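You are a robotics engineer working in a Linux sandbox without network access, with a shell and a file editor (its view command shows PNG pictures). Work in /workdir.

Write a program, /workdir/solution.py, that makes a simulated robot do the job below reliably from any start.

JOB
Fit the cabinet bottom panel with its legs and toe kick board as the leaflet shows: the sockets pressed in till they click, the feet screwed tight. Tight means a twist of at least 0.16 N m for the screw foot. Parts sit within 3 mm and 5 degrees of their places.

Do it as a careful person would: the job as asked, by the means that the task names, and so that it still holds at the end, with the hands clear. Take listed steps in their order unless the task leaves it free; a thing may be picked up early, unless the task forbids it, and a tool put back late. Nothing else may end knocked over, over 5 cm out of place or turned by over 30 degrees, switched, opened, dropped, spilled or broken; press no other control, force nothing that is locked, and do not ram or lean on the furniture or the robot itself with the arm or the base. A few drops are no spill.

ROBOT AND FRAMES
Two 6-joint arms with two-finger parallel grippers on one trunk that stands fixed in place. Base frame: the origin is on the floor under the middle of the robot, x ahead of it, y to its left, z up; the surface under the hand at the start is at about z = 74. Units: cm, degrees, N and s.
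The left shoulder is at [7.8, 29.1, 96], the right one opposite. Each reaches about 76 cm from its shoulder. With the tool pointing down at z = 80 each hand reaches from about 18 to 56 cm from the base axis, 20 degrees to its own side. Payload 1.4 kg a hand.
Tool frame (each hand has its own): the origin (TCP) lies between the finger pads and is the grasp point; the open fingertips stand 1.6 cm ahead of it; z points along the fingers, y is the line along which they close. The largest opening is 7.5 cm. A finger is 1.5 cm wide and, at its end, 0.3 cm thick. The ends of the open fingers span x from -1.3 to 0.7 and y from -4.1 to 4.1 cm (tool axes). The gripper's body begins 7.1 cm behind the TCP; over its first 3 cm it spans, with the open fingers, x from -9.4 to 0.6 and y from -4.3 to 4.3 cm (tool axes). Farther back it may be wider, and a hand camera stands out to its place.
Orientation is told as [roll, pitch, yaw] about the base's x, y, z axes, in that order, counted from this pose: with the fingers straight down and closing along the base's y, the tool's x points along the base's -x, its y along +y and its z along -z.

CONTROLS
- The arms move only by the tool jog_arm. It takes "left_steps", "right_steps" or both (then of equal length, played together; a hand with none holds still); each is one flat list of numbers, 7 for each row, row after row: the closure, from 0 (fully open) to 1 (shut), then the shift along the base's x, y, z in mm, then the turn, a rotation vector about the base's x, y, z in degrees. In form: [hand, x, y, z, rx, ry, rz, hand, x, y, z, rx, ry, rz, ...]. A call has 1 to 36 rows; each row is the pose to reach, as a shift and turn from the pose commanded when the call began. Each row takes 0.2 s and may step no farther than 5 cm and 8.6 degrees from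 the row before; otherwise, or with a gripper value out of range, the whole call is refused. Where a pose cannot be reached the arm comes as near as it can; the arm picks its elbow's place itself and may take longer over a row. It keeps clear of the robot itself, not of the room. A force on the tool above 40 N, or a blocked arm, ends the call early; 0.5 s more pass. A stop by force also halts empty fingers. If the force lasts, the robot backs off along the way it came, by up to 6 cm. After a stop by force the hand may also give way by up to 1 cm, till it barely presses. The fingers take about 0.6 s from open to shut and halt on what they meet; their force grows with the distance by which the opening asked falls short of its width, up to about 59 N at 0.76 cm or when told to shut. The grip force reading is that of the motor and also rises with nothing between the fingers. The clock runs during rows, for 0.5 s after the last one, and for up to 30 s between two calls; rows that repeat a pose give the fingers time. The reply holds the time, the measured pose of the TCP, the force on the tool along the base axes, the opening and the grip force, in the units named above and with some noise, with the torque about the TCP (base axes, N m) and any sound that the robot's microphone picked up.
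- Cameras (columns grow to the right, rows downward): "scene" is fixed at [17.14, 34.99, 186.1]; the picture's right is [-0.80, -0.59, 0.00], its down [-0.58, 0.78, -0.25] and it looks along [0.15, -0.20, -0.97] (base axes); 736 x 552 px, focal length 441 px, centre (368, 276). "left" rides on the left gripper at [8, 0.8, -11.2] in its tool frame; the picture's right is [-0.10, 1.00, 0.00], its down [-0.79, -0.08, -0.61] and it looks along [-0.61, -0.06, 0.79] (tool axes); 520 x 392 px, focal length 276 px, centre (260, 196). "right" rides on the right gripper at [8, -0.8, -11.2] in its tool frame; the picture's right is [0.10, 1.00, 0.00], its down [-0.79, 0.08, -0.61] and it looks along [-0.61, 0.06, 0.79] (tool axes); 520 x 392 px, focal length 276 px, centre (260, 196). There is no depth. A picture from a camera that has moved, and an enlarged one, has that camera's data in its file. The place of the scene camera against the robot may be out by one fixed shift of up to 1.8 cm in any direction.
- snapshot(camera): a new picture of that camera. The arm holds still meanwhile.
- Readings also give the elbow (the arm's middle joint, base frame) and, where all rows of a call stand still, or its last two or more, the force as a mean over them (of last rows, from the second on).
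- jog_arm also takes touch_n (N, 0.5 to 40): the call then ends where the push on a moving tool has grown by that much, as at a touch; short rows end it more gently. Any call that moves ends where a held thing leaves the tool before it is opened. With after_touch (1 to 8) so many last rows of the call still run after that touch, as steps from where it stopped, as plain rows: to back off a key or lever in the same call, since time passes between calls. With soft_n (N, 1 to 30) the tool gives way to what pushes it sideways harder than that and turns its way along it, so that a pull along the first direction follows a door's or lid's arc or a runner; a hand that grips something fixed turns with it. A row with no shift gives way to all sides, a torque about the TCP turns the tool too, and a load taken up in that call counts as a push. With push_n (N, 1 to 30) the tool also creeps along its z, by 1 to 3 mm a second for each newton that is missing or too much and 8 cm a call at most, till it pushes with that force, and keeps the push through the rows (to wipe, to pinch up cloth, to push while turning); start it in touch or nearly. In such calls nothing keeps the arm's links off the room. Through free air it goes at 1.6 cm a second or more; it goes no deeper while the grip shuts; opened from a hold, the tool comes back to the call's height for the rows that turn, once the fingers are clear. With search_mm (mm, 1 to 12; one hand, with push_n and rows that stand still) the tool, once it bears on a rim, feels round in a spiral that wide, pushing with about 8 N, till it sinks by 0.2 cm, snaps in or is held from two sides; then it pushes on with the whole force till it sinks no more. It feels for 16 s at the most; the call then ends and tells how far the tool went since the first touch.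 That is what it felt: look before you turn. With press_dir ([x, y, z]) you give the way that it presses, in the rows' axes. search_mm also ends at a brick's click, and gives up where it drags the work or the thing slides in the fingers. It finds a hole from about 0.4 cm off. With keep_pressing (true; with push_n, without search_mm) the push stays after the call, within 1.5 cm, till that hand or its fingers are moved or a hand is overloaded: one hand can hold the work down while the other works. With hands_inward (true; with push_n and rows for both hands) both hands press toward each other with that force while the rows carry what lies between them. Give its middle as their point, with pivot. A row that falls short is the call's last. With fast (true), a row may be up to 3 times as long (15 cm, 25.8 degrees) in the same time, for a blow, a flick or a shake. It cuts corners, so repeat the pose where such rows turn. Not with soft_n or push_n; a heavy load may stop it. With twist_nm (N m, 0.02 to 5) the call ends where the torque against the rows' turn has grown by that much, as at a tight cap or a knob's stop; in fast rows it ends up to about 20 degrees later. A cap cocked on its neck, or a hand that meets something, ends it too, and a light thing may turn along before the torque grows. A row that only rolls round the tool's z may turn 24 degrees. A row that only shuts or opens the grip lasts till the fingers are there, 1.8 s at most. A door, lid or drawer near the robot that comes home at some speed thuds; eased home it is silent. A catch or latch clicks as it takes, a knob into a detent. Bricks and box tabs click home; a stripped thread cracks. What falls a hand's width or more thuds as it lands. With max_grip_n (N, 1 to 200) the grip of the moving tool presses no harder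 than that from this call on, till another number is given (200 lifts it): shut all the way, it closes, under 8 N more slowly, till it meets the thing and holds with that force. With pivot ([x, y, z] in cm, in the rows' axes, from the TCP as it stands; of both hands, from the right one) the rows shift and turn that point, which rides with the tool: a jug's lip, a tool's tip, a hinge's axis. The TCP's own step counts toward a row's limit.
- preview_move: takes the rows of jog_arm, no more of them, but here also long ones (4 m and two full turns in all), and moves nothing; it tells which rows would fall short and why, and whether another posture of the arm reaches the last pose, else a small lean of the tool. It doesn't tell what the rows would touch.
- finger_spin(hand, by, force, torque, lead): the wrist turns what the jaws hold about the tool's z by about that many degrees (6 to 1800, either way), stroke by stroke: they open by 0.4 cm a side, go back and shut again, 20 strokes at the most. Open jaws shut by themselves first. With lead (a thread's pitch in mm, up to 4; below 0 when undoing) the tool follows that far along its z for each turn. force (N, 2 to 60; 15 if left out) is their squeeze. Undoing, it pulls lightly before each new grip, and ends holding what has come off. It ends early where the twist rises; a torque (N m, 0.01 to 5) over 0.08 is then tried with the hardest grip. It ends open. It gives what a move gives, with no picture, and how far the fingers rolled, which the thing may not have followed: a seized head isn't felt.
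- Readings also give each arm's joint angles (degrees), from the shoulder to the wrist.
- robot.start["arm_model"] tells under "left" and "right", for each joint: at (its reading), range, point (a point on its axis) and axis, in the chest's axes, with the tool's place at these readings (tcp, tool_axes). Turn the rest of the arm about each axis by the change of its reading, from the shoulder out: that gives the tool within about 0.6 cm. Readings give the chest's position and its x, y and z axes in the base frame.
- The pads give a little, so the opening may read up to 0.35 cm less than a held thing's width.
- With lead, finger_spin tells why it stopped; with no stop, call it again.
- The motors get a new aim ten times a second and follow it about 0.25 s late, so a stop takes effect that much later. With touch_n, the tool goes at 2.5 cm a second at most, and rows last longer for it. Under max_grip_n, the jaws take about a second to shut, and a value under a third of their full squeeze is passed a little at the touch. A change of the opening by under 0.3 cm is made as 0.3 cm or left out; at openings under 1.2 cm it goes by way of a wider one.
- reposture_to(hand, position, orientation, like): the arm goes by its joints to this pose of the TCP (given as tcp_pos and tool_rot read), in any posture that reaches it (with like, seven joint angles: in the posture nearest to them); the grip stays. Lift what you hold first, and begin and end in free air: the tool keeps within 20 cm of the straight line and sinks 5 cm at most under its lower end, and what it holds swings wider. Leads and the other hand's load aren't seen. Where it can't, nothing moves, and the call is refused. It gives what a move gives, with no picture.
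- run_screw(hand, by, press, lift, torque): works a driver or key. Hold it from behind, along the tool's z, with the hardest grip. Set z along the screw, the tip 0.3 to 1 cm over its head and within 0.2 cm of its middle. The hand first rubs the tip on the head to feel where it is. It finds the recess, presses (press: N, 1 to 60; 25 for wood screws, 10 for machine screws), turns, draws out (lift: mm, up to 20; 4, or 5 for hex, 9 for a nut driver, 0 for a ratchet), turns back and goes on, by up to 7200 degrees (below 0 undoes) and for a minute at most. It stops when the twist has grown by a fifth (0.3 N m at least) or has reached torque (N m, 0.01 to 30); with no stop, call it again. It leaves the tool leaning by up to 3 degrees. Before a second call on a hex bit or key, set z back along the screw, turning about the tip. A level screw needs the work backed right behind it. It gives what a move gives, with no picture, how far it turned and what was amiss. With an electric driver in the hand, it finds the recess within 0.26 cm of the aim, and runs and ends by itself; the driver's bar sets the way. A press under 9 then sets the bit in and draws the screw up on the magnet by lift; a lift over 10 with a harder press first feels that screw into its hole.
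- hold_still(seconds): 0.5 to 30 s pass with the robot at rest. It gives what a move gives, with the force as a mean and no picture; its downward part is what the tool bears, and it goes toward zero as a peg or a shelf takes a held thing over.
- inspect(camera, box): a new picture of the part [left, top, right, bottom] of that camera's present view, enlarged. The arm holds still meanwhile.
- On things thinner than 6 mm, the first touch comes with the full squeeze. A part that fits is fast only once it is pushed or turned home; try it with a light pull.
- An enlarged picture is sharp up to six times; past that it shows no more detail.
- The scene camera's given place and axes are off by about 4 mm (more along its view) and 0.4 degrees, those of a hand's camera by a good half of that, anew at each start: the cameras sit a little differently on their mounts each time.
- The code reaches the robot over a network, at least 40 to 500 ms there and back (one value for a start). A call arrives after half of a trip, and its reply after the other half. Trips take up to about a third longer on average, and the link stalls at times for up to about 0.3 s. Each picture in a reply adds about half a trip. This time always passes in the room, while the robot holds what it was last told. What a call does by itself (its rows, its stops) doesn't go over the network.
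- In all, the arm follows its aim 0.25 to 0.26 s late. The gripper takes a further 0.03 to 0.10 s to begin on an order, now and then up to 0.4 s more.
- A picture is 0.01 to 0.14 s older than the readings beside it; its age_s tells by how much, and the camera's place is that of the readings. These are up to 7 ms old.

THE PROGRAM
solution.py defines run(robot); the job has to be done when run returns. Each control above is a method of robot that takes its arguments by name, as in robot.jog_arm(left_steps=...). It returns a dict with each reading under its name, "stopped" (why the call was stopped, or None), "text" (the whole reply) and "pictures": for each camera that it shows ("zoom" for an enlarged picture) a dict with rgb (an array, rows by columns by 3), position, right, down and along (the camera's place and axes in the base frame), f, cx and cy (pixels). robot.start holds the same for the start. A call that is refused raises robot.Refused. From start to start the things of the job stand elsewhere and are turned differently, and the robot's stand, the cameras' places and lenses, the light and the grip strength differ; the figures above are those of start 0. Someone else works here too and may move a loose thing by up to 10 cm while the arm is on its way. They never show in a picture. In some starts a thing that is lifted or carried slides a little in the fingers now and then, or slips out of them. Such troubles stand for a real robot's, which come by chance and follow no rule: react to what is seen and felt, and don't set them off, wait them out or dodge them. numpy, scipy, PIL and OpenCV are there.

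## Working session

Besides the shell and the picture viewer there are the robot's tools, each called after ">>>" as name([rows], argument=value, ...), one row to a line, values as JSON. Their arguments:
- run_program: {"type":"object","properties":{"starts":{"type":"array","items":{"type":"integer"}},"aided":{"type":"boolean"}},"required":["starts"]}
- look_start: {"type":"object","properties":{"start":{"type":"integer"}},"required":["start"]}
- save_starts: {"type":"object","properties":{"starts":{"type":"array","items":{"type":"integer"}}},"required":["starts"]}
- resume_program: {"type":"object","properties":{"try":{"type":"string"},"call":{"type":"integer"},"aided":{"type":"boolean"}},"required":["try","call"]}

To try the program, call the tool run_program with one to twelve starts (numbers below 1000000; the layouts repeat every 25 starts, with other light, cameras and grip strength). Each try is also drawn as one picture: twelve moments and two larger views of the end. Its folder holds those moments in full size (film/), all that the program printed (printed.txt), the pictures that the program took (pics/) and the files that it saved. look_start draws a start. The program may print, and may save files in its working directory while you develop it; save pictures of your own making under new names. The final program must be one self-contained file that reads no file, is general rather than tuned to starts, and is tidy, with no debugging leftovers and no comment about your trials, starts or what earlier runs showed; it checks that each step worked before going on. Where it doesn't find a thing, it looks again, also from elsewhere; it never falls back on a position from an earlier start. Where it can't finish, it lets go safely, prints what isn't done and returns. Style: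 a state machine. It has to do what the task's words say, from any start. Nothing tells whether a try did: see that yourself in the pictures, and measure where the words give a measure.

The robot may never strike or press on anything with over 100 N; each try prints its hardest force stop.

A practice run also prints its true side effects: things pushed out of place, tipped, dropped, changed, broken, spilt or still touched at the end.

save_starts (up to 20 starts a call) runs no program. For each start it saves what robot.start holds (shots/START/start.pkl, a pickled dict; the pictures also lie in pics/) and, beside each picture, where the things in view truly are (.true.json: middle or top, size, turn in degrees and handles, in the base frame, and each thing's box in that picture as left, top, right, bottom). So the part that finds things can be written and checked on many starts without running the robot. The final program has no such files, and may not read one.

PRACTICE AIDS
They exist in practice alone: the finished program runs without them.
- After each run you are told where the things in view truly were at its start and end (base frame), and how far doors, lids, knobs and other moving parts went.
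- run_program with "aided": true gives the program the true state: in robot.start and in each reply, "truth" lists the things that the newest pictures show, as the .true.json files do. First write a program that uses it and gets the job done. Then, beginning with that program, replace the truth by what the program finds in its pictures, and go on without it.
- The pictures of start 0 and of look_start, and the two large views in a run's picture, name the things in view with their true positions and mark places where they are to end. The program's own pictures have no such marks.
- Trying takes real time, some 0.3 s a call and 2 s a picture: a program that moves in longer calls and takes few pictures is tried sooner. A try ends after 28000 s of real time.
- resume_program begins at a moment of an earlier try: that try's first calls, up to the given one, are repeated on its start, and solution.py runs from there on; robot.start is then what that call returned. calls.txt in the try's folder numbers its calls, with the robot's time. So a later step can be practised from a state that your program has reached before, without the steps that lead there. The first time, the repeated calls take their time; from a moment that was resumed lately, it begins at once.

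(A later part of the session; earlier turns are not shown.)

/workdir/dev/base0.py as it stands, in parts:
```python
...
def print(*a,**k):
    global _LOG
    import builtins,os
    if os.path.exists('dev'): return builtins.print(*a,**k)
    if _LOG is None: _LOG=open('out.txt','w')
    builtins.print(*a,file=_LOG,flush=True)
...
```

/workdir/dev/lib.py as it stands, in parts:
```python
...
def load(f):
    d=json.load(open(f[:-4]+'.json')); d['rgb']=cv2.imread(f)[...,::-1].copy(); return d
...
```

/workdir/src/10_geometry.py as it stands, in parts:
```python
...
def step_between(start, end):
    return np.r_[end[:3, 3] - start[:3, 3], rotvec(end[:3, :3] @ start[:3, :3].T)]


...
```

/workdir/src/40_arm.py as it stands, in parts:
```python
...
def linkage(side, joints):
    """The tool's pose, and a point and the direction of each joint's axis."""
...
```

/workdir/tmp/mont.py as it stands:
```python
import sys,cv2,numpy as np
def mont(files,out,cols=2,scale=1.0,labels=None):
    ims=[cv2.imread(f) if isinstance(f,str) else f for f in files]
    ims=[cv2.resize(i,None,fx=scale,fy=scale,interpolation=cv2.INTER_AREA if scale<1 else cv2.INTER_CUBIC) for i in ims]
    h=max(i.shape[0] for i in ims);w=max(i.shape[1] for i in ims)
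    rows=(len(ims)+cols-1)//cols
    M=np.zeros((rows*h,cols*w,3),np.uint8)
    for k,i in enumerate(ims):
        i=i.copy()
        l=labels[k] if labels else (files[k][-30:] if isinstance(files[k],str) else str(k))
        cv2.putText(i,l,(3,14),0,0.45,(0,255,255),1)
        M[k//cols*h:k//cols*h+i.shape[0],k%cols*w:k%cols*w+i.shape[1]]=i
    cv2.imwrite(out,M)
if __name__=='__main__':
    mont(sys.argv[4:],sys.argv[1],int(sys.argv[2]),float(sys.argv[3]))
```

```bash
cd /workdir; cat > dev/fr.py <<'E'
exec(open('dev/lib.py').read())
for s in (4,5):
  D=pickle.load(open(glob.glob(f'runs/013_start{s}/s*_D.pkl')[0],'rb'))
  prev=None
  for name,tag,aims,q,w,wr,wt in D:
    side=1 if name=='left' else -1
    if prev is None or prev[0]!=name: print('-----',s,name,q,wt); prev=(name,aims[-1],q)
    dx=(linkage(side,q)[0]-linkage(side,aims[-1])[0])[:3,3]
    print('%-6s'%tag,'daim',np.array2string(aims[-1]-prev[1],formatter={'float':lambda x:'%5.2f'%x}),'dq',np.array2string(q-prev[2],formatter={'float':lambda x:'%5.2f'%x}),'lag',np.array2string(aims[-1]-q,formatter={'float':lambda x:'%5.2f'%x}),np.array2string(dx,formatter={'float':lambda x:'%5.2f'%x}))
    prev=(name,aims[-1],q)
  break
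E
python dev/fr.py
```

```text
----- 4 left [23.8  24.29 92.33 53.1  90.6   3.83] [ 0.    6.71  3.94  0.2  -0.   -0.  ]
hold   daim [ 0.00  0.00  0.00  0.00  0.00  0.00] dq [ 0.00  0.00  0.00  0.00  0.00  0.00] lag [ 0.15  0.01  0.15 -0.14  0.32  0.05] [ 0.02 -0.00  0.07]
ramp1  daim [-0.26  0.53 -0.36  1.09 -0.62 -0.42] dq [-0.09  0.37 -0.44  0.95 -0.22 -0.38] lag [-0.02  0.17  0.23 -0.01 -0.08  0.01] [ 0.13 -0.04  0.20]
ramp1  daim [ 0.57 -0.97  0.73 -1.66  0.80  0.21] dq [ 0.47 -0.36  0.65 -1.34  0.80  0.16] lag [ 0.08 -0.44  0.30 -0.32 -0.08  0.06] [ 0.01  0.08 -0.14]
hold   daim [ 0.00  0.00  0.00  0.00  0.00  0.00] dq [ 0.00 -0.01 -0.02  0.02  0.00  0.00] lag [ 0.08 -0.44  0.32 -0.34 -0.08  0.06] [ 0.01  0.08 -0.13]
ramp1  daim [-0.90  0.68 -0.44  0.77 -1.12 -0.24] dq [-0.69  0.26 -0.25  0.52 -1.17 -0.18] lag [-0.13 -0.01  0.12 -0.09 -0.02 -0.01] [-0.01 -0.08  0.05]
ramp1  daim [-0.23 -0.95  0.80 -0.31  0.63  1.04] dq [-0.37 -0.52  0.84 -0.51  0.22  0.62] lag [ 0.01 -0.43  0.08  0.11  0.39  0.41] [ 0.01 -0.09 -0.23]
hold   daim [ 0.00  0.00  0.00  0.00  0.00  0.00] dq [ 0.02 -0.01  0.03 -0.03 -0.01 -0.08] lag [-0.02 -0.43  0.05  0.13  0.40  0.49] [-0.00 -0.10 -0.24]
ramp1  daim [ 1.36  0.83 -0.38 -0.01 -0.58 -0.02] dq [ 1.31  0.08  0.03 -0.11 -0.05  0.31] lag [ 0.04  0.33 -0.35  0.24 -0.14  0.16] [-0.01  0.09  0.05]
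ramp1  daim [-0.80 -1.10  0.15  0.90  0.81 -0.09] dq [-0.63 -0.44 -0.06  1.05  0.56 -0.02] lag [-0.14 -0.33 -0.14  0.09  0.12  0.09] [-0.11 -0.08 -0.26]
hold   daim [ 0.00  0.00  0.00  0.00  0.00  0.00] dq [ 0.05  0.02  0.04 -0.06  0.01  0.05] lag [-0.18 -0.35 -0.18  0.15  0.11  0.05] [-0.12 -0.11 -0.29]
ramp1  daim [-0.86  0.74 -0.30 -1.29  0.05 -0.12] dq [-0.86  0.28 -0.40 -0.87  0.08  0.03] lag [-0.18  0.12 -0.08 -0.26  0.08 -0.10] [-0.19 -0.08  0.04]
ramp1  daim [ 1.00 -0.48  0.68  0.80 -0.23 -0.18] dq [ 0.71 -0.01  0.28  0.63 -0.12 -0.27] lag [ 0.11 -0.35  0.33 -0.09 -0.04 -0.00] [ 0.12  0.03 -0.07]
hold   daim [ 0.00  0.00  0.00  0.00  0.00  0.00] dq [ 0.00  0.00  0.00  0.00  0.00  0.00] lag [ 0.11 -0.35  0.33 -0.09 -0.04 -0.00] [ 0.12  0.03 -0.07]
ramp1  daim [-0.80  1.01 -0.28  0.50 -0.57  0.09] dq [-0.57  0.25  0.19  0.02 -0.64 -0.06] lag [-0.13  0.41 -0.14  0.40  0.03  0.15] [ 0.09 -0.13  0.18]
ramp1  daim [ 0.08 -1.33  0.31  0.13  1.23 -0.59] dq [-0.03 -0.53  0.11  0.50  1.16 -0.23] lag [-0.02 -0.39  0.06  0.03  0.10 -0.22] [-0.02 -0.06 -0.21]
hold   daim [ 0.00  0.00  0.00  0.00  0.00  0.00] dq [ 0.01  0.02  0.02 -0.04  0.00  0.01] lag [-0.03 -0.41  0.04  0.07  0.10 -0.23] [-0.02 -0.07 -0.23]
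ramp4  daim [ 0.15 -0.13 -0.38 -0.25 -0.07 -0.34] dq [ 0.09 -0.46 -0.07 -0.47 -0.01 -0.41] lag [ 0.02 -0.08 -0.26  0.28  0.03 -0.16] [-0.03  0.00 -0.16]
ramp4  daim [-0.11  1.14  0.29  0.44 -1.23  0.36] dq [ 0.01  0.75  0.12  0.66 -1.18  0.12] lag [-0.09  0.31 -0.10  0.06 -0.02  0.07] [-0.01 -0.04  0.14]
hold   daim [ 0.00  0.00  0.00  0.00  0.00  0.00] dq [-0.12  0.06 -0.13  0.07 -0.00 -0.02] lag [ 0.03  0.25  0.03 -0.01 -0.02  0.10] [ 0.05  0.02  0.16]
ramp4  daim [ 1.22 -0.39 -0.39 -1.69  0.94  0.79] dq [ 0.94  0.06 -0.49 -1.32  0.84  0.71] lag [ 0.31 -0.20  0.13 -0.38  0.08  0.17] [-0.03  0.22 -0.07]
ramp4  daim [-0.12  0.83  0.13  0.40  0.17 -1.27] dq [ 0.19  0.45  0.34 -0.07  0.39 -0.89] lag [ 0.00  0.19 -0.08  0.08 -0.14 -0.21] [ 0.02  0.02  0.08]
hold   daim [ 0.00  0.00  0.00  0.00  0.00  0.00] dq [-0.03 -0.00 -0.02  0.02 -0.01 -0.03] lag [ 0.04  0.19 -0.06  0.06 -0.14 -0.18] [ 0.03  0.04  0.09]
ramp4  daim [ 0.01 -1.48  0.30 -0.15 -0.71  0.19] dq [-0.07 -0.69  0.22  0.02 -0.79 -0.07] lag [ 0.12 -0.60  0.01 -0.11 -0.06  0.08] [-0.05  0.13 -0.36]
ramp4  daim [-0.25  0.21 -0.77 -0.29 -0.20  0.19] dq [-0.08 -0.21 -0.84 -0.27 -0.12  0.01] lag [-0.06 -0.19  0.08 -0.13 -0.14  0.27] [-0.02  0.03 -0.08]
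hold   daim [ 0.00  0.00  0.00  0.00  0.00  0.00] dq [ 0.02 -0.02 -0.02  0.04  0.00  0.02] lag [-0.08 -0.16  0.10 -0.17 -0.14  0.25] [-0.03  0.02 -0.06]
ramp4  daim [-1.05  0.82 -0.03  1.30  0.70  0.02] dq [-0.98  0.26  0.17  0.79  0.47  0.22] lag [-0.14  0.39 -0.11  0.33  0.09  0.04] [ 0.07 -0.16  0.19]
ramp4  daim [ 1.37 -0.00  0.77 -0.69 -0.20 -0.42] dq [ 1.02  0.30  0.76 -0.47 -0.20 -0.37] lag [ 0.20  0.09 -0.09  0.12  0.09 -0.02] [ 0.05  0.09  0.01]
hold   daim [ 0.00  0.00  0.00  0.00  0.00  0.00] dq [-0.02 -0.00  0.03 -0.02  0.01  0.08] lag [ 0.22  0.09 -0.12  0.14  0.08 -0.10] [ 0.05  0.10  0.00]
ramp4  daim [ 0.23 -0.70 -1.00 -0.48 -0.51  1.02] dq [ 0.41 -0.15 -1.18 -0.09 -0.25  0.88] lag [ 0.04 -0.46  0.06 -0.25 -0.19  0.04] [-0.07  0.13 -0.26]
ramp4  daim [-0.54 -0.21  0.21  0.63  0.73 -0.55] dq [-0.43 -0.49  0.44 -0.12  0.45 -0.32] lag [-0.07 -0.17 -0.17  0.50  0.10 -0.19] [ 0.06 -0.12 -0.18]
hold   daim [ 0.00  0.00  0.00  0.00  0.00  0.00] dq [ 0.00  0.00  0.00  0.00  0.00  0.00] lag [-0.07 -0.17 -0.17  0.50  0.10 -0.19] [ 0.06 -0.12 -0.18]
d1     daim [-0.27  1.01  0.45  0.01 -0.35 -0.05] dq [-0.31  0.93  0.48  0.37 -0.25 -0.19] lag [-0.03 -0.10 -0.20  0.13  0.00 -0.05] [-0.06  0.01 -0.15]
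hold   daim [ 0.00  0.00  0.00  0.00  0.00  0.00] dq [-0.00 -0.05  0.05 -0.00 -0.00 -0.00] lag [-0.02 -0.04 -0.26  0.13  0.00 -0.05] [-0.08  0.02 -0.14]
d1     daim [-0.48 -0.64 -0.44 -0.05 -0.14  0.21] dq [-0.54 -0.68 -0.78  0.14 -0.27  0.25] lag [ 0.03  0.00  0.08 -0.05  0.14 -0.09] [ 0.01 -0.03  0.03]
d1     daim [ 0.86  0.57  0.51  0.45  0.28  0.34] dq [ 0.90  0.74  0.64  0.15  0.52  0.11] lag [-0.00 -0.17 -0.06  0.24 -0.10  0.14] [ 0.06  0.01 -0.13]
d1     daim [-0.28 -0.27 -0.71 -0.27 -0.38 -0.78] dq [-0.21 -0.33 -0.82 -0.08 -0.45 -0.71] lag [-0.08 -0.12  0.05  0.05 -0.03  0.06] [ 0.02 -0.05 -0.05]
hold   daim [ 0.00  0.00  0.00  0.00  0.00  0.00] dq [-0.01  0.02 -0.03  0.01 -0.00 -0.01] lag [-0.07 -0.14  0.08  0.04 -0.03  0.07] [ 0.03 -0.05 -0.05]
d1     daim [-0.18  0.28  0.22  0.28  0.31  0.02] dq [-0.23  0.28  0.28  0.26  0.27  0.07] lag [-0.02 -0.13  0.02  0.06  0.01  0.01] [ 0.01 -0.02 -0.07]
d1     daim [ 0.46 -0.38  0.00  0.08 -0.40  0.58] dq [ 0.46 -0.46 -0.02  0.17 -0.17  0.65] lag [-0.02 -0.06  0.04 -0.03 -0.22 -0.05] [ 0.02  0.04 -0.02]
d2     daim [-0.78 -0.01 -0.06 -0.01  0.27  0.24] dq [-0.78 -0.14  0.47 -0.23 -0.09  0.12] lag [-0.02  0.08 -0.49  0.19  0.13  0.07] [-0.17  0.02 -0.16]
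hold   daim [ 0.00  0.00  0.00  0.00  0.00  0.00] dq [ 0.01  0.00 -0.03  0.02  0.00  0.01] lag [-0.04  0.07 -0.46  0.17  0.13  0.05] [-0.17  0.01 -0.15]
d2     daim [ 0.44  0.30  0.29 -0.53  0.01 -0.03] dq [ 0.62  0.49 -0.02 -0.34  0.28 -0.08] lag [-0.22 -0.11 -0.15 -0.02 -0.14  0.10] [-0.13 -0.05 -0.13]
d2     daim [-0.42  0.29  0.24  0.05  0.25 -0.56] dq [-0.75  0.43 -0.06  0.13  0.08 -0.53] lag [ 0.10 -0.25  0.15 -0.10  0.02  0.07] [ 0.03  0.05 -0.09]
d2     daim [ 0.18 -0.48 -0.74  0.13  0.33 -0.10] dq [ 0.37 -0.63 -0.26 -0.08  0.35 -0.04] lag [-0.09 -0.10 -0.33  0.12  0.00  0.01] [-0.15  0.00 -0.20]
hold   daim [ 0.00  0.00  0.00  0.00  0.00  0.00] dq [-0.10  0.03 -0.07  0.04  0.00  0.00] lag [ 0.01 -0.13 -0.26  0.08 -0.00  0.01] [-0.11  0.05 -0.19]
d2     daim [ 0.37 -0.06  0.19  0.41 -0.95  0.02] dq [ 0.25 -0.09  0.04  0.49 -0.92  0.06] lag [ 0.12 -0.10 -0.11  0.00 -0.04 -0.03] [-0.03  0.11 -0.11]
d2     daim [ 0.25 -0.18  0.64 -0.30  0.79  0.33] dq [ 0.35 -0.15  0.57 -0.26  0.95  0.35] lag [ 0.02 -0.13 -0.05 -0.04 -0.20 -0.06] [-0.03  0.08 -0.10]
d3     daim [-0.64  0.50 -0.82 -0.16 -0.43 -0.15] dq [-0.53  0.38 -0.81 -0.11 -0.59 -0.13] lag [-0.09 -0.01 -0.06 -0.09 -0.04 -0.08] [-0.09 -0.02 -0.03]
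hold   daim [ 0.00  0.00  0.00  0.00  0.00  0.00] dq [-0.01  0.02 -0.03  0.01 -0.00 -0.01] lag [-0.09 -0.03 -0.03 -0.10 -0.04 -0.07] [-0.08 -0.02 -0.03]
d3     daim [-0.24 -0.54  0.54 -0.06  0.42  0.13] dq [-0.16 -0.74  0.62 -0.16  0.36  0.23] lag [-0.16  0.17 -0.12 -0.00  0.02 -0.17] [-0.09 -0.09  0.06]
d3     daim [ 0.73  0.51  0.04 -0.10 -0.01 -0.35] dq [ 0.59  0.67  0.00 -0.17  0.06 -0.60] lag [-0.01  0.02 -0.08  0.06 -0.05  0.07] [-0.01  0.02 -0.02]
d3     daim [-0.79  0.23 -0.06  0.49 -0.25  0.36] dq [-0.85  0.55 -0.20  0.43 -0.39  0.35] lag [ 0.05 -0.30  0.06  0.12  0.08  0.08] [ 0.05 -0.01 -0.16]
hold   daim [ 0.00  0.00  0.00  0.00  0.00  0.00] dq [-0.05 -0.01 -0.01  0.01 -0.09  0.05] lag [ 0.10 -0.29  0.07  0.11  0.17  0.03] [ 0.05 -0.01 -0.15]
d3     daim [-0.04 -0.78  0.13 -0.20 -0.37  0.34] dq [ 0.05 -0.89  0.42 -0.25 -0.31  0.23] lag [ 0.01 -0.17 -0.22  0.15  0.12  0.13] [-0.07  0.01 -0.20]
d3     daim [ 0.12  0.32 -0.53  0.15  0.12 -0.82] dq [ 0.04 -0.03 -0.52  0.05  0.02 -0.66] lag [ 0.09  0.18 -0.23  0.25  0.22 -0.03] [ 0.00 -0.01  0.01]
----- 4 right [28.43 32.65 87.19 19.68 88.56 -1.57] [ 0.    8.11  4.48  0.79  0.01 -0.  ]
hold   daim [ 0.00  0.00  0.00  0.00  0.00  0.00] dq [ 0.00  0.00  0.00  0.00  0.00  0.00] lag [ 0.13 -0.15  0.41 -0.05  0.06 -0.02] [ 0.19 -0.01  0.12]
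ramp1  daim [-1.10 -0.87 -0.27  0.35  0.19  1.10] dq [-0.81 -0.41 -0.10  0.50  0.20  1.06] lag [-0.16 -0.60  0.23 -0.20  0.05  0.02] [-0.09  0.13 -0.43]
ramp1  daim [ 1.63  1.12  0.86  0.55  0.88 -1.68] dq [ 1.39  0.21  0.88  0.09  0.86 -1.41] lag [ 0.09  0.31  0.22  0.26  0.06 -0.25] [ 0.24  0.08  0.46]
hold   daim [ 0.00  0.00  0.00  0.00  0.00  0.00] dq [-0.00 -0.03  0.05 -0.02 -0.00 -0.00] lag [ 0.10  0.34  0.18  0.28  0.07 -0.24] [ 0.23  0.07  0.46]
ramp1  daim [-1.50 -0.79 -1.04 -0.44 -1.22  0.44] dq [-1.24 -0.08 -0.88  0.10 -0.96 -0.01] lag [-0.17 -0.37  0.02 -0.26 -0.20  0.20] [-0.14  0.01 -0.37]
ramp1  daim [ 0.31 -0.47  1.17  0.09  0.62 -0.41] dq [ 0.17 -0.33  0.77 -0.05  0.30 -0.03] lag [-0.03 -0.52  0.42 -0.11  0.13 -0.18] [ 0.06  0.12 -0.21]
hold   daim [ 0.00  0.00  0.00  0.00  0.00  0.00] dq [-0.13  0.01  0.03  0.06 -0.02 -0.03] lag [ 0.10 -0.53  0.39 -0.17  0.15 -0.16] [ 0.08  0.00 -0.25]
ramp1  daim [ 0.25  1.06 -1.05 -0.48 -1.06  0.09] dq [-0.06  0.14 -0.40 -0.61 -1.10 -0.17] lag [ 0.41  0.39 -0.27 -0.05  0.19  0.10] [ 0.06 -0.34  0.16]
ramp1  daim [-0.38 -0.49  0.55  0.90  0.53 -0.11] dq [-0.00 -0.09  0.30  0.48  0.49  0.05] lag [ 0.03 -0.01 -0.01  0.37  0.24 -0.06] [ 0.10  0.10  0.07]
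hold   daim [ 0.00  0.00  0.00  0.00  0.00  0.00] dq [ 0.01 -0.01  0.06 -0.05  0.00  0.00] lag [ 0.03  0.00 -0.07  0.42  0.23 -0.06] [ 0.09  0.10  0.05]
ramp1  daim [ 1.10 -0.64 -0.67  0.14  0.79  0.57] dq [ 0.89 -0.21 -0.70  0.68  0.75  0.31] lag [ 0.23 -0.43 -0.04 -0.12  0.27  0.20] [-0.02 -0.18 -0.42]
ramp1  daim [-1.25  0.58  0.44 -0.16 -0.60 -0.46] dq [-0.83 -0.04  0.96 -0.91 -0.21 -0.25] lag [-0.19  0.20 -0.55  0.64 -0.12 -0.01] [-0.08  0.12 -0.04]
hold   daim [ 0.00  0.00  0.00  0.00  0.00  0.00] dq [-0.01 -0.01  0.02 -0.01 -0.01 -0.01] lag [-0.18  0.21 -0.56  0.64 -0.11 -0.00] [-0.08  0.11 -0.04]
ramp1  daim [ 1.43  0.42 -0.40 -1.37  0.08  0.02] dq [ 1.09  0.32 -0.93 -0.59  0.12  0.10] lag [ 0.16  0.31 -0.03 -0.14 -0.14 -0.09] [ 0.06 -0.18  0.23]
ramp1  daim [-0.53 -0.01 -0.15  1.25  0.58  1.48] dq [-0.20  0.25 -0.05  0.80  0.47  1.19] lag [-0.17  0.05 -0.13  0.31 -0.03  0.20] [-0.02  0.14  0.03]
hold   daim [ 0.00  0.00  0.00  0.00  0.00  0.00] dq [ 0.02 -0.00  0.03 -0.03  0.01  0.01] lag [-0.19  0.06 -0.16  0.34 -0.05  0.19] [-0.03  0.15  0.02]
ramp4  daim [ 0.07  0.14  0.24 -1.41 -1.30  0.09] dq [-0.13  0.05  0.20 -1.35 -1.30  0.37] lag [ 0.01  0.14 -0.13  0.27 -0.04 -0.09] [ 0.05  0.01  0.10]
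ramp4  daim [-0.04  0.46  0.33  1.32 -0.00 -1.44] dq [ 0.06  0.39 -0.02  1.46 -0.06 -1.43] lag [-0.10  0.21  0.23  0.13  0.01 -0.10] [ 0.11  0.18  0.36]
hold   daim [ 0.00  0.00  0.00  0.00  0.00  0.00] dq [-0.04 -0.01  0.03 -0.03 -0.03 -0.03] lag [-0.06  0.22  0.20  0.15  0.04 -0.07] [ 0.12  0.15  0.35]
ramp4  daim [-0.66 -0.71  0.37 -0.46  0.65  0.74] dq [-0.44 -0.13  0.56 -0.35  0.69  0.59] lag [-0.29 -0.37  0.01  0.04 -0.00  0.08] [-0.14  0.22 -0.31]
ramp4  daim [ 1.24 -0.17  0.50 -0.80 -0.07 -0.03] dq [ 0.80 -0.46  0.58 -0.72 -0.01  0.01] lag [ 0.15 -0.08 -0.06 -0.04 -0.06  0.04] [ 0.03 -0.16 -0.11]
hold   daim [ 0.00  0.00  0.00  0.00  0.00  0.00] dq [-0.01  0.07 -0.11  0.14 -0.00 -0.01] lag [ 0.16 -0.14  0.05 -0.18 -0.06  0.05] [ 0.03 -0.17 -0.13]
ramp4  daim [-0.62 -0.37 -0.79  1.60  0.47  0.04] dq [-0.31 -0.32 -0.12  0.83  0.34 -0.09] lag [-0.16 -0.20 -0.61  0.59  0.08  0.18] [-0.16  0.08 -0.44]
ramp4  daim [-1.00 -0.36 -0.34 -1.46  0.60 -1.05] dq [-0.87 -0.27 -0.98 -0.57  0.68 -0.62] lag [-0.28 -0.28  0.03 -0.29 -0.00 -0.25] [-0.23  0.19 -0.30]
hold   daim [ 0.00  0.00  0.00  0.00  0.00  0.00] dq [-0.14  0.09 -0.04 -0.04  0.04  0.04] lag [-0.14 -0.37  0.07 -0.24 -0.04 -0.29] [-0.14  0.08 -0.34]
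ramp4  daim [ 0.54  0.01  0.77 -0.16 -1.65  0.14] dq [ 0.30 -0.17  0.65  0.07 -1.45 -0.09] lag [ 0.10 -0.19  0.20 -0.48 -0.24 -0.06] [-0.01 -0.18 -0.15]
ramp4  daim [-0.17  0.93  0.30  0.40  0.39  1.34] dq [-0.11  0.53  0.62 -0.27  0.16  0.96] lag [ 0.04  0.21 -0.13  0.18 -0.01  0.32] [ 0.06 -0.05  0.14]
hold   daim [ 0.00  0.00  0.00  0.00  0.00  0.00] dq [ 0.05 -0.01  0.08 -0.08  0.03  0.04] lag [-0.01  0.21 -0.21  0.26 -0.05  0.28] [ 0.03 -0.02  0.11]
ramp4  daim [ 0.85 -0.81  0.00  1.02 -0.19 -0.36] dq [ 0.75 -0.29 -0.17  1.27 -0.16  0.03] lag [ 0.10 -0.30 -0.04  0.01 -0.08 -0.10] [ 0.01 -0.11 -0.29]
ramp4  daim [-0.99  0.21 -0.56 -0.56  0.54 -0.15] dq [-0.89  0.09 -0.69 -0.40  0.19 -0.21] lag [ 0.00 -0.19  0.09 -0.15  0.27 -0.05] [-0.06  0.06 -0.13]
hold   daim [ 0.00  0.00  0.00  0.00  0.00  0.00] dq [-0.02  0.00 -0.00  0.00 -0.08 -0.09] lag [ 0.02 -0.19  0.10 -0.15  0.34  0.04] [-0.06  0.06 -0.13]
d1     daim [ 0.26  0.74 -0.21  0.37  0.05 -0.27] dq [ 0.32  0.74 -0.55  0.60  0.40 -0.16] lag [-0.04 -0.19  0.44 -0.38 -0.01 -0.07] [ 0.03  0.06  0.03]
hold   daim [ 0.00  0.00  0.00  0.00  0.00  0.00] dq [ 0.00 -0.01 -0.01  0.02  0.00  0.00] lag [-0.04 -0.18  0.45 -0.40 -0.01 -0.07] [ 0.03  0.06  0.04]
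d1     daim [-0.04 -0.29  0.10 -0.29 -0.02 -0.27] dq [ 0.07 -0.26  0.25 -0.40  0.18 -0.24] lag [-0.15 -0.22  0.30 -0.29 -0.20 -0.09] [-0.02  0.08 -0.07]
d1     daim [ 0.66 -0.43  0.45  0.19  0.43  0.63] dq [ 0.62 -0.61  0.94 -0.33  0.23  0.63] lag [-0.11 -0.04 -0.19  0.23 -0.00 -0.10] [-0.06  0.09 -0.11]
d1     daim [-0.67  0.39 -0.39 -0.18 -0.54  0.01] dq [-0.72  0.25 -0.20 -0.24 -0.48 -0.09] lag [-0.07  0.10 -0.38  0.29 -0.07 -0.00] [-0.08  0.01 -0.09]
hold   daim [ 0.00  0.00  0.00  0.00  0.00  0.00] dq [ 0.00  0.00  0.00  0.00  0.00  0.00] lag [-0.07  0.10 -0.38  0.29 -0.07 -0.00] [-0.08  0.01 -0.09]
d1     daim [ 0.04 -0.09  0.10 -0.20 -0.26  0.29] dq [ 0.08  0.03 -0.20  0.08 -0.26  0.29] lag [-0.10 -0.01 -0.07  0.01 -0.07 -0.00] [-0.07  0.05 -0.06]
d1     daim [ 0.49  0.48 -0.19  0.52  0.69  0.01] dq [ 0.35  0.37  0.04  0.28  0.51 -0.13] lag [ 0.04  0.10 -0.30  0.24  0.11  0.14] [-0.04 -0.03 -0.05]
d2     daim [-0.49 -0.36  0.03 -0.33 -0.56 -0.88] dq [-0.48 -0.25 -0.18  0.05 -0.51 -0.60] lag [ 0.03 -0.00 -0.09 -0.14  0.06 -0.14] [-0.09 -0.04 -0.09]
hold   daim [ 0.00  0.00  0.00  0.00  0.00  0.00] dq [ 0.01 -0.07  0.11 -0.14  0.00  0.01] lag [ 0.02  0.07 -0.20  0.01  0.05 -0.15] [-0.09 -0.03 -0.07]
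d2     daim [ 0.28  0.16 -0.00  0.37  0.16  0.20] dq [ 0.30  0.07 -0.30  0.52  0.40  0.23] lag [-0.01  0.16  0.10 -0.14 -0.19 -0.18] [ 0.03 -0.03  0.17]
d2     daim [ 0.34 -0.17 -0.11 -0.70  0.54  0.66] dq [ 0.50 -0.21  0.38 -0.97  0.50  0.63] lag [-0.17  0.20 -0.39  0.13 -0.15 -0.14] [-0.17  0.05 -0.05]
d2     daim [-0.17 -0.19  0.44 -0.07 -0.63 -0.42] dq [-0.26  0.02  0.00  0.18 -0.56 -0.43] lag [-0.08 -0.01  0.04 -0.12 -0.22 -0.13] [-0.03  0.00 -0.01]
hold   daim [ 0.00  0.00  0.00  0.00  0.00  0.00] dq [-0.05  0.06 -0.08  0.12 -0.03 -0.04] lag [-0.03 -0.08  0.12 -0.24 -0.19 -0.09] [-0.02 -0.04 -0.04]
d2     daim [-0.25  0.07  0.26 -0.05  0.29 -0.50] dq [-0.40 -0.09  0.42 -0.03  0.03 -0.69] lag [ 0.12  0.08 -0.03 -0.25  0.07  0.10] [-0.04 -0.14 -0.00]
d2     daim [-0.31 -0.14  0.02  0.56  0.25  0.01] dq [-0.31  0.08  0.04  0.48  0.24  0.13] lag [ 0.13 -0.14 -0.05 -0.18  0.09 -0.02] [-0.05 -0.13 -0.19]
d3     daim [ 0.59  0.23 -0.58 -0.02 -0.56  0.46] dq [ 0.50  0.28 -0.53 -0.53 -0.86  0.10] lag [ 0.22 -0.19 -0.09  0.33  0.39  0.35] [ 0.10 -0.07 -0.15]
hold   daim [ 0.00  0.00  0.00  0.00  0.00  0.00] dq [-0.03 -0.07  0.14 -0.07 -0.02 -0.03] lag [ 0.25 -0.11 -0.23  0.39  0.41  0.37] [ 0.08 -0.11 -0.16]
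d3     daim [-0.42 -0.05  0.12 -0.55 -0.03 -0.09] dq [-0.23  0.03 -0.29 -0.14  0.10  0.14] lag [ 0.06 -0.19  0.18 -0.02  0.28  0.14] [ 0.05  0.04 -0.06]
d3     daim [ 0.21  0.41  0.11  0.40  0.59 -0.22] dq [ 0.18  0.13  0.37  0.17  0.84 -0.11] lag [ 0.09  0.09 -0.09  0.21  0.03  0.02] [ 0.08 -0.04  0.07]
d3     daim [-0.37 -0.41 -0.51 -0.01 -0.30 -0.07] dq [-0.24 -0.26 -0.97  0.33 -0.32 -0.09] lag [-0.04 -0.06  0.38 -0.12  0.05  0.04] [ 0.10  0.10  0.16]
hold   daim [ 0.00  0.00  0.00  0.00  0.00  0.00] dq [-0.01  0.01  0.03 -0.04  0.06  0.07] lag [-0.03 -0.07  0.35 -0.08 -0.01 -0.02] [ 0.11  0.08  0.14]
d3     daim [ 0.61  0.16  0.29  0.36  0.28  0.09] dq [ 0.53 -0.01  0.91  0.09  0.28 -0.08] lag [ 0.06  0.10 -0.28  0.19 -0.01  0.15] [-0.02 -0.09 -0.05]
d3     daim [-0.55  0.36 -0.27 -0.16 -0.54  0.14] dq [-0.73  0.59 -0.80  0.34 -0.85  0.05] lag [ 0.24 -0.13  0.25 -0.31  0.30  0.24] [ 0.07 -0.13 -0.02]
```

```bash
cd /workdir; grep -v reply runs/013_start4/out.txt | cut -c1-300; grep -v reply runs/013_start5/out.txt | cut -c1-300; head -c 1500 runs/013_start4/calls.txt; ls runs/012_start0/pics | head -50; cat runs/012_start0/pics/$(ls runs/012_start0/pics | grep left.json | head -3 | tail -1)
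cat > dev/fr2.py <<'E'
exec(open('dev/lib.py').read())
for s in (4,5):
  D=pickle.load(open(glob.glob(f'runs/013_start{s}/s*_D.pkl')[0],'rb'))
  for nm in('left','right'):
    side=1 if nm=='left' else -1
    for tg in('ramp1','ramp4','d1','d2','d3'):
      E=np.array([step_between(linkage(side,aims[-1])[0],linkage(side,q)[0]) for name,tag,aims,q,w,wr,wt in D if name==nm and tag==tg])
      print(s,nm,tg,E.mean(0),E.std(0))
    E=np.array([step_between(linkage(side,a[3])[0],linkage(side,b[3])[0]) for a,b in zip(D,D[1:]) if a[0]==nm==b[0] and b[1]=='hold'])
    print(E)
E
python dev/fr2.py
```

```text
[59 88] [[-0.0995, -0.786, -0.6101, 7.9949], [0.995, -0.0782, -0.0614, 0.7864], [0.0006, -0.6132, 0.7899, -11.1753], [0.0, 0.0, 0.0, 1.0]]
[117 178] [[0.0975, -0.7863, -0.6101, 7.882], [0.9952, 0.0783, 0.0581, -0.7845], [0.0021, -0.6129, 0.7902, -11.2434], [0.0, 0.0, 0.0, 1.0]]
[118 184] real 216.03599643707275
[59 86] [[-0.0973, -0.7877, -0.6083, 7.9491], [0.9953, -0.0769, -0.0597, 0.8415], [0.0002, -0.6112, 0.7915, -11.1773], [0.0, 0.0, 0.0, 1.0]]
[117 173] [[0.0952, -0.787, -0.6096, 7.8877], [0.9955, 0.0751, 0.0585, -0.8023], [-0.0003, -0.6124, 0.7905, -11.2809], [0.0, 0.0, 0.0, 1.0]]
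[118 179] real 215.83372235298157
1 2.0 s reposture_to
2 4.4 s reposture_to
3 8.7 s jog_arm
4 9.7 s jog_arm
5 10.7 s jog_arm
6 11.7 s jog_arm
7 12.8 s jog_arm
8 14.0 s jog_arm
9 15.0 s jog_arm
10 16.1 s jog_arm
11 17.1 s jog_arm
12 18.2 s jog_arm
13 19.2 s jog_arm
14 20.2 s jog_arm
15 21.2 s jog_arm
16 22.3 s jog_arm
17 23.3 s jog_arm
18 24.3 s jog_arm
19 25.4 s jog_arm
20 27.0 s jog_arm
21 28.7 s jog_arm
22 29.8 s jog_arm
23 31.4 s jog_arm
24 33.0 s jog_arm
25 34.0 s jog_arm
26 35.7 s jog_arm
27 37.3 s jog_arm
28 38.4 s jog_arm
29 40.0 s jog_arm
30 41.7 s jog_arm
31 42.7 s jog_arm
32 44.4 s jog_arm
33 46.0 s jog_arm
34 47.0 s jog_arm
35 49.4 s jog_arm
36 50.5 s jog_arm
37 52.9 s jog_arm
38 55.3 s jog_arm
39 57.8 s jog_arm
40 58.8 s jog_arm
41 61.2 s jog_arm
42 63.7 s jog_arm
43 65.3 s jog_arm
44 66.3 s jog_arm
45 67.9 s jog_arm
46 69.6 s jog_arm
47 71.2 s jog_arm
48 72.2 s jog_arm
49 73.9 s jog_arm
50 75.5 s jog_arm
51 77.4 s jog_arm
52 78.4 s jog_arm
53 80.2 s jog_arm
54 82.1 s jog_arm
55 83.9 s jog_arm
56 84.9 s jog_arm
57 86.7 s jog_arm
58 88.5 s jog_arm
59 88.9 s snapshot
60 93.3 s jog_arm
61 98.7 s jog_arm
62 99.7 s jog_arm
63 100.8 s jog_arm
64 101.8 s jog_arm
65 102.8 s jog_arm
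66 103.8 s jog_arm
67 104.8 s jog_arm
68 105.9 s jog_arm
69 106.9 s jog_arm
70 107.9 s jog_arm
71 109.0 s jog_arm
72 110.0 s jog_arm
73 111.0 s jog_arm
74 112.1 s jog_arm
75 113.1 s jog_arm
76 114.1 s jog_arm
77 115.2 s jog_arm
78 116.8 s jog_arm
79 118.4 s jog_arm
80 119.5 s jog_arm
81 121.1 s jog_arm
82 122.7 s jog_arm
83 123000_left.json
000_left.png
000_right.json
000_right.png
000_scene.json
000_scene.png
003_scene.json
003_scene.png
004_zoom.json
004_zoom.png
005_scene.json
005_scene.png
008_left.json
008_left.png
010_left.json
010_left.png
013_left.json
013_left.png
015_left.json
015_left.png
018_left.json
018_left.png
020_left.json
020_left.png
025_left.json
025_left.png
027_left.json
027_left.png
036_left.json
036_left.png
044_left.json
044_left.png
054_left.json
054_left.png
059_left.json
059_left.png
062_left.json
062_left.png
067_left.json
067_left.png
068_scene.json
068_scene.png
071_left.json
071_left.png
077_left.json
077_left.png
084_left.json
084_left.png
094_left.json
094_left.png
{"position": [30.91, 35.1, 94.81], "right": [0.8157, 0.5183, -0.2569], "down": [0.4277, -0.2414, 0.8711], "along": [0.3895, -0.8204, -0.4187], "f": 275.8, "cx": 260.0, "cy": 196.0, "age_s": 0.096}4 left ramp1 [ 0.   -0.04 -0.04 -0.01  0.05 -0.1 ] [0.09 0.07 0.16 0.14 0.34 0.18]
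4 left ramp4 [-0.    0.03 -0.07  0.05  0.06  0.03] [0.05 0.11 0.17 0.23 0.35 0.17]
4 left d1 [ 0.01 -0.01 -0.06  0.05  0.02 -0.02] [0.04 0.03 0.06 0.11 0.07 0.09]
4 left d2 [-0.08  0.04 -0.13  0.13  0.2  -0.04] [0.07 0.05 0.04 0.1  0.05 0.15]
4 left d3 [-0.03 -0.02 -0.06 -0.03  0.06 -0.03] [0.05 0.04 0.09 0.12 0.12 0.07]
[[-0.    0.    0.01  0.    0.   -0.  ]
 [-0.01 -0.01 -0.01 -0.   -0.   -0.1 ]
 [-0.01 -0.03 -0.03 -0.   -0.   -0.  ]
 [ 0.    0.    0.    0.    0.    0.  ]
 [-0.   -0.01 -0.02 -0.   -0.    0.  ]
 [ 0.06  0.06  0.02  0.    0.    0.1 ]
 [ 0.01  0.02  0.01  0.    0.    0.  ]
 [-0.01 -0.01  0.02 -0.    0.    0.  ]
 [-0.    0.01 -0.01  0.    0.    0.1 ]
 [ 0.    0.    0.    0.    0.    0.  ]
 [-0.02  0.01  0.01 -0.   -0.   -0.  ]
 [ 0.01  0.   -0.    0.   -0.   -0.  ]
 [-0.   -0.01  0.01  0.    0.    0.  ]
 [ 0.04  0.05  0.01  0.    0.    0.1 ]
 [ 0.01 -0.    0.   -0.   -0.    0.  ]
 [-0.    0.    0.01 -0.09  0.03  0.08]]
4 right ramp1 [ 0.02  0.   -0.05  0.02  0.02  0.02] [0.1  0.16 0.28 0.29 0.37 0.2 ]
4 right ramp4 [-0.03  0.02 -0.11 -0.06  0.1   0.04] [0.11 0.14 0.23 0.19 0.32 0.22]
4 right d1 [-0.04  0.04 -0.06 -0.04  0.05  0.03] [0.04 0.04 0.04 0.08 0.07 0.06]
4 right d2 [-0.06 -0.05 -0.03 -0.06  0.13 -0.11] [0.06 0.07 0.11 0.05 0.16 0.08]
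4 right d3 [ 0.06 -0.03 -0.01  0.05 -0.02  0.13] [0.04 0.08 0.1  0.07 0.13 0.11]
[[-0.01 -0.01  0.   -0.    0.   -0.  ]
 [ 0.02 -0.12 -0.04 -0.05  0.09 -0.1 ]
 [-0.01 -0.   -0.02  0.   -0.    0.  ]
 [-0.   -0.01  0.   -0.    0.    0.  ]
 [-0.01  0.01 -0.01  0.   -0.   -0.  ]
 [ 0.01 -0.03 -0.01 -0.   -0.    0.  ]
 [-0.   -0.01 -0.02 -0.05  0.09  0.  ]
 [ 0.09 -0.11 -0.04  0.    0.   -0.2 ]
 [-0.03  0.03 -0.03  0.    0.   -0.  ]
 [ 0.   -0.    0.   -0.    0.    0.1 ]
 [ 0.    0.    0.01  0.   -0.   -0.  ]
 [ 0.    0.    0.    0.    0.    0.  ]
 [ 0.    0.01  0.02  0.05 -0.09 -0.  ]
 [ 0.01 -0.04 -0.03 -0.05  0.09 -0.  ]
 [-0.02 -0.04 -0.01  0.    0.    0.  ]
 [ 0.01 -0.02 -0.02  0.   -0.   -0.1 ]]
5 left ramp1 [-0.05  0.02 -0.07  0.02  0.07  0.05] [0.06 0.12 0.16 0.09 0.42 0.2 ]
5 left ramp4 [-0.06  0.05 -0.1   0.    0.02  0.03] [0.08 0.11 0.14 0.26 0.33 0.13]
5 left d1 [ 0.01  0.05 -0.11  0.09  0.08  0.05] [0.11 0.06 0.11 0.05 0.17 0.09]
5 left d2 [ 0.01 -0.03 -0.05 -0.03  0.12 -0.01] [0.04 0.04 0.1  0.09 0.05 0.07]
5 left d3 [ 0.05  0.01  0.02  0.01 -0.02 -0.02] [0.07 0.08 0.07 0.09 0.12 0.13]
[[-0.03 -0.07  0.04  0.   -0.   -0.1 ]
 [-0.01  0.   -0.01  0.    0.   -0.1 ]
 [ 0.   -0.01 -0.02 -0.    0.   -0.  ]
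 [-0.01 -0.04  0.01 -0.03 -0.09 -0.1 ]
 [ 0.02  0.03  0.05 -0.   -0.   -0.  ]
 [ 0.01  0.01 -0.   -0.03 -0.09  0.  ]
 [ 0.    0.    0.    0.    0.    0.  ]
 [ 0.    0.04 -0.02  0.13  0.06  0.12]
 [ 0.02  0.03  0.01 -0.   -0.   -0.  ]
 [-0.01  0.05  0.02  0.13  0.06  0.02]
 [ 0.    0.    0.01 -0.   -0.    0.  ]
 [-0.   -0.02  0.   -0.    0.   -0.  ]
 [ 0.01  0.02 -0.   -0.    0.   -0.1 ]
 [ 0.    0.01  0.    0.09 -0.03  0.02]
 [-0.01 -0.07  0.   -0.13 -0.06 -0.12]
 [-0.03 -0.05  0.02 -0.09  0.03 -0.12]]
5 right ramp1 [ 0.04  0.08 -0.01  0.02  0.01  0.06] [0.09 0.15 0.29 0.3  0.34 0.19]
5 right ramp4 [-0.02  0.05 -0.09 -0.08  0.04  0.1 ] [0.07 0.12 0.19 0.12 0.26 0.23]
5 right d1 [-0.05  0.01 -0.11 -0.04  0.05 -0.  ] [0.04 0.08 0.14 0.07 0.14 0.12]
5 right d2 [-0.01  0.01 -0.02 -0.01  0.16  0.05] [0.07 0.07 0.16 0.09 0.11 0.03]
5 right d3 [-0.09  0.07 -0.    0.08 -0.03  0.05] [0.03 0.13 0.13 0.13 0.12 0.11]
[[ 0.01  0.    0.    0.   -0.   -0.  ]
 [-0.01  0.03 -0.07 -0.05  0.09  0.  ]
 [ 0.    0.01 -0.02  0.   -0.   -0.  ]
 [ 0.02 -0.05  0.01 -0.    0.   -0.1 ]
 [ 0.01 -0.01  0.    0.    0.    0.  ]
 [ 0.02 -0.05 -0.02 -0.05  0.09 -0.1 ]
 [-0.07  0.1  -0.14  0.01  0.13 -0.04]
 [-0.   -0.    0.01  0.   -0.    0.  ]
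 [-0.01 -0.    0.01 -0.    0.   -0.  ]
 [ 0.   -0.01 -0.01 -0.    0.   -0.  ]
 [ 0.    0.    0.    0.    0.    0.  ]
 [ 0.02  0.03  0.05  0.   -0.    0.1 ]
 [ 0.   -0.    0.01  0.   -0.    0.  ]
 [-0.02  0.03 -0.03 -0.    0.   -0.  ]
 [ 0.03 -0.04  0.04 -0.    0.   -0.  ]
 [-0.01  0.   -0.01  0.   -0.   -0.  ]]
```

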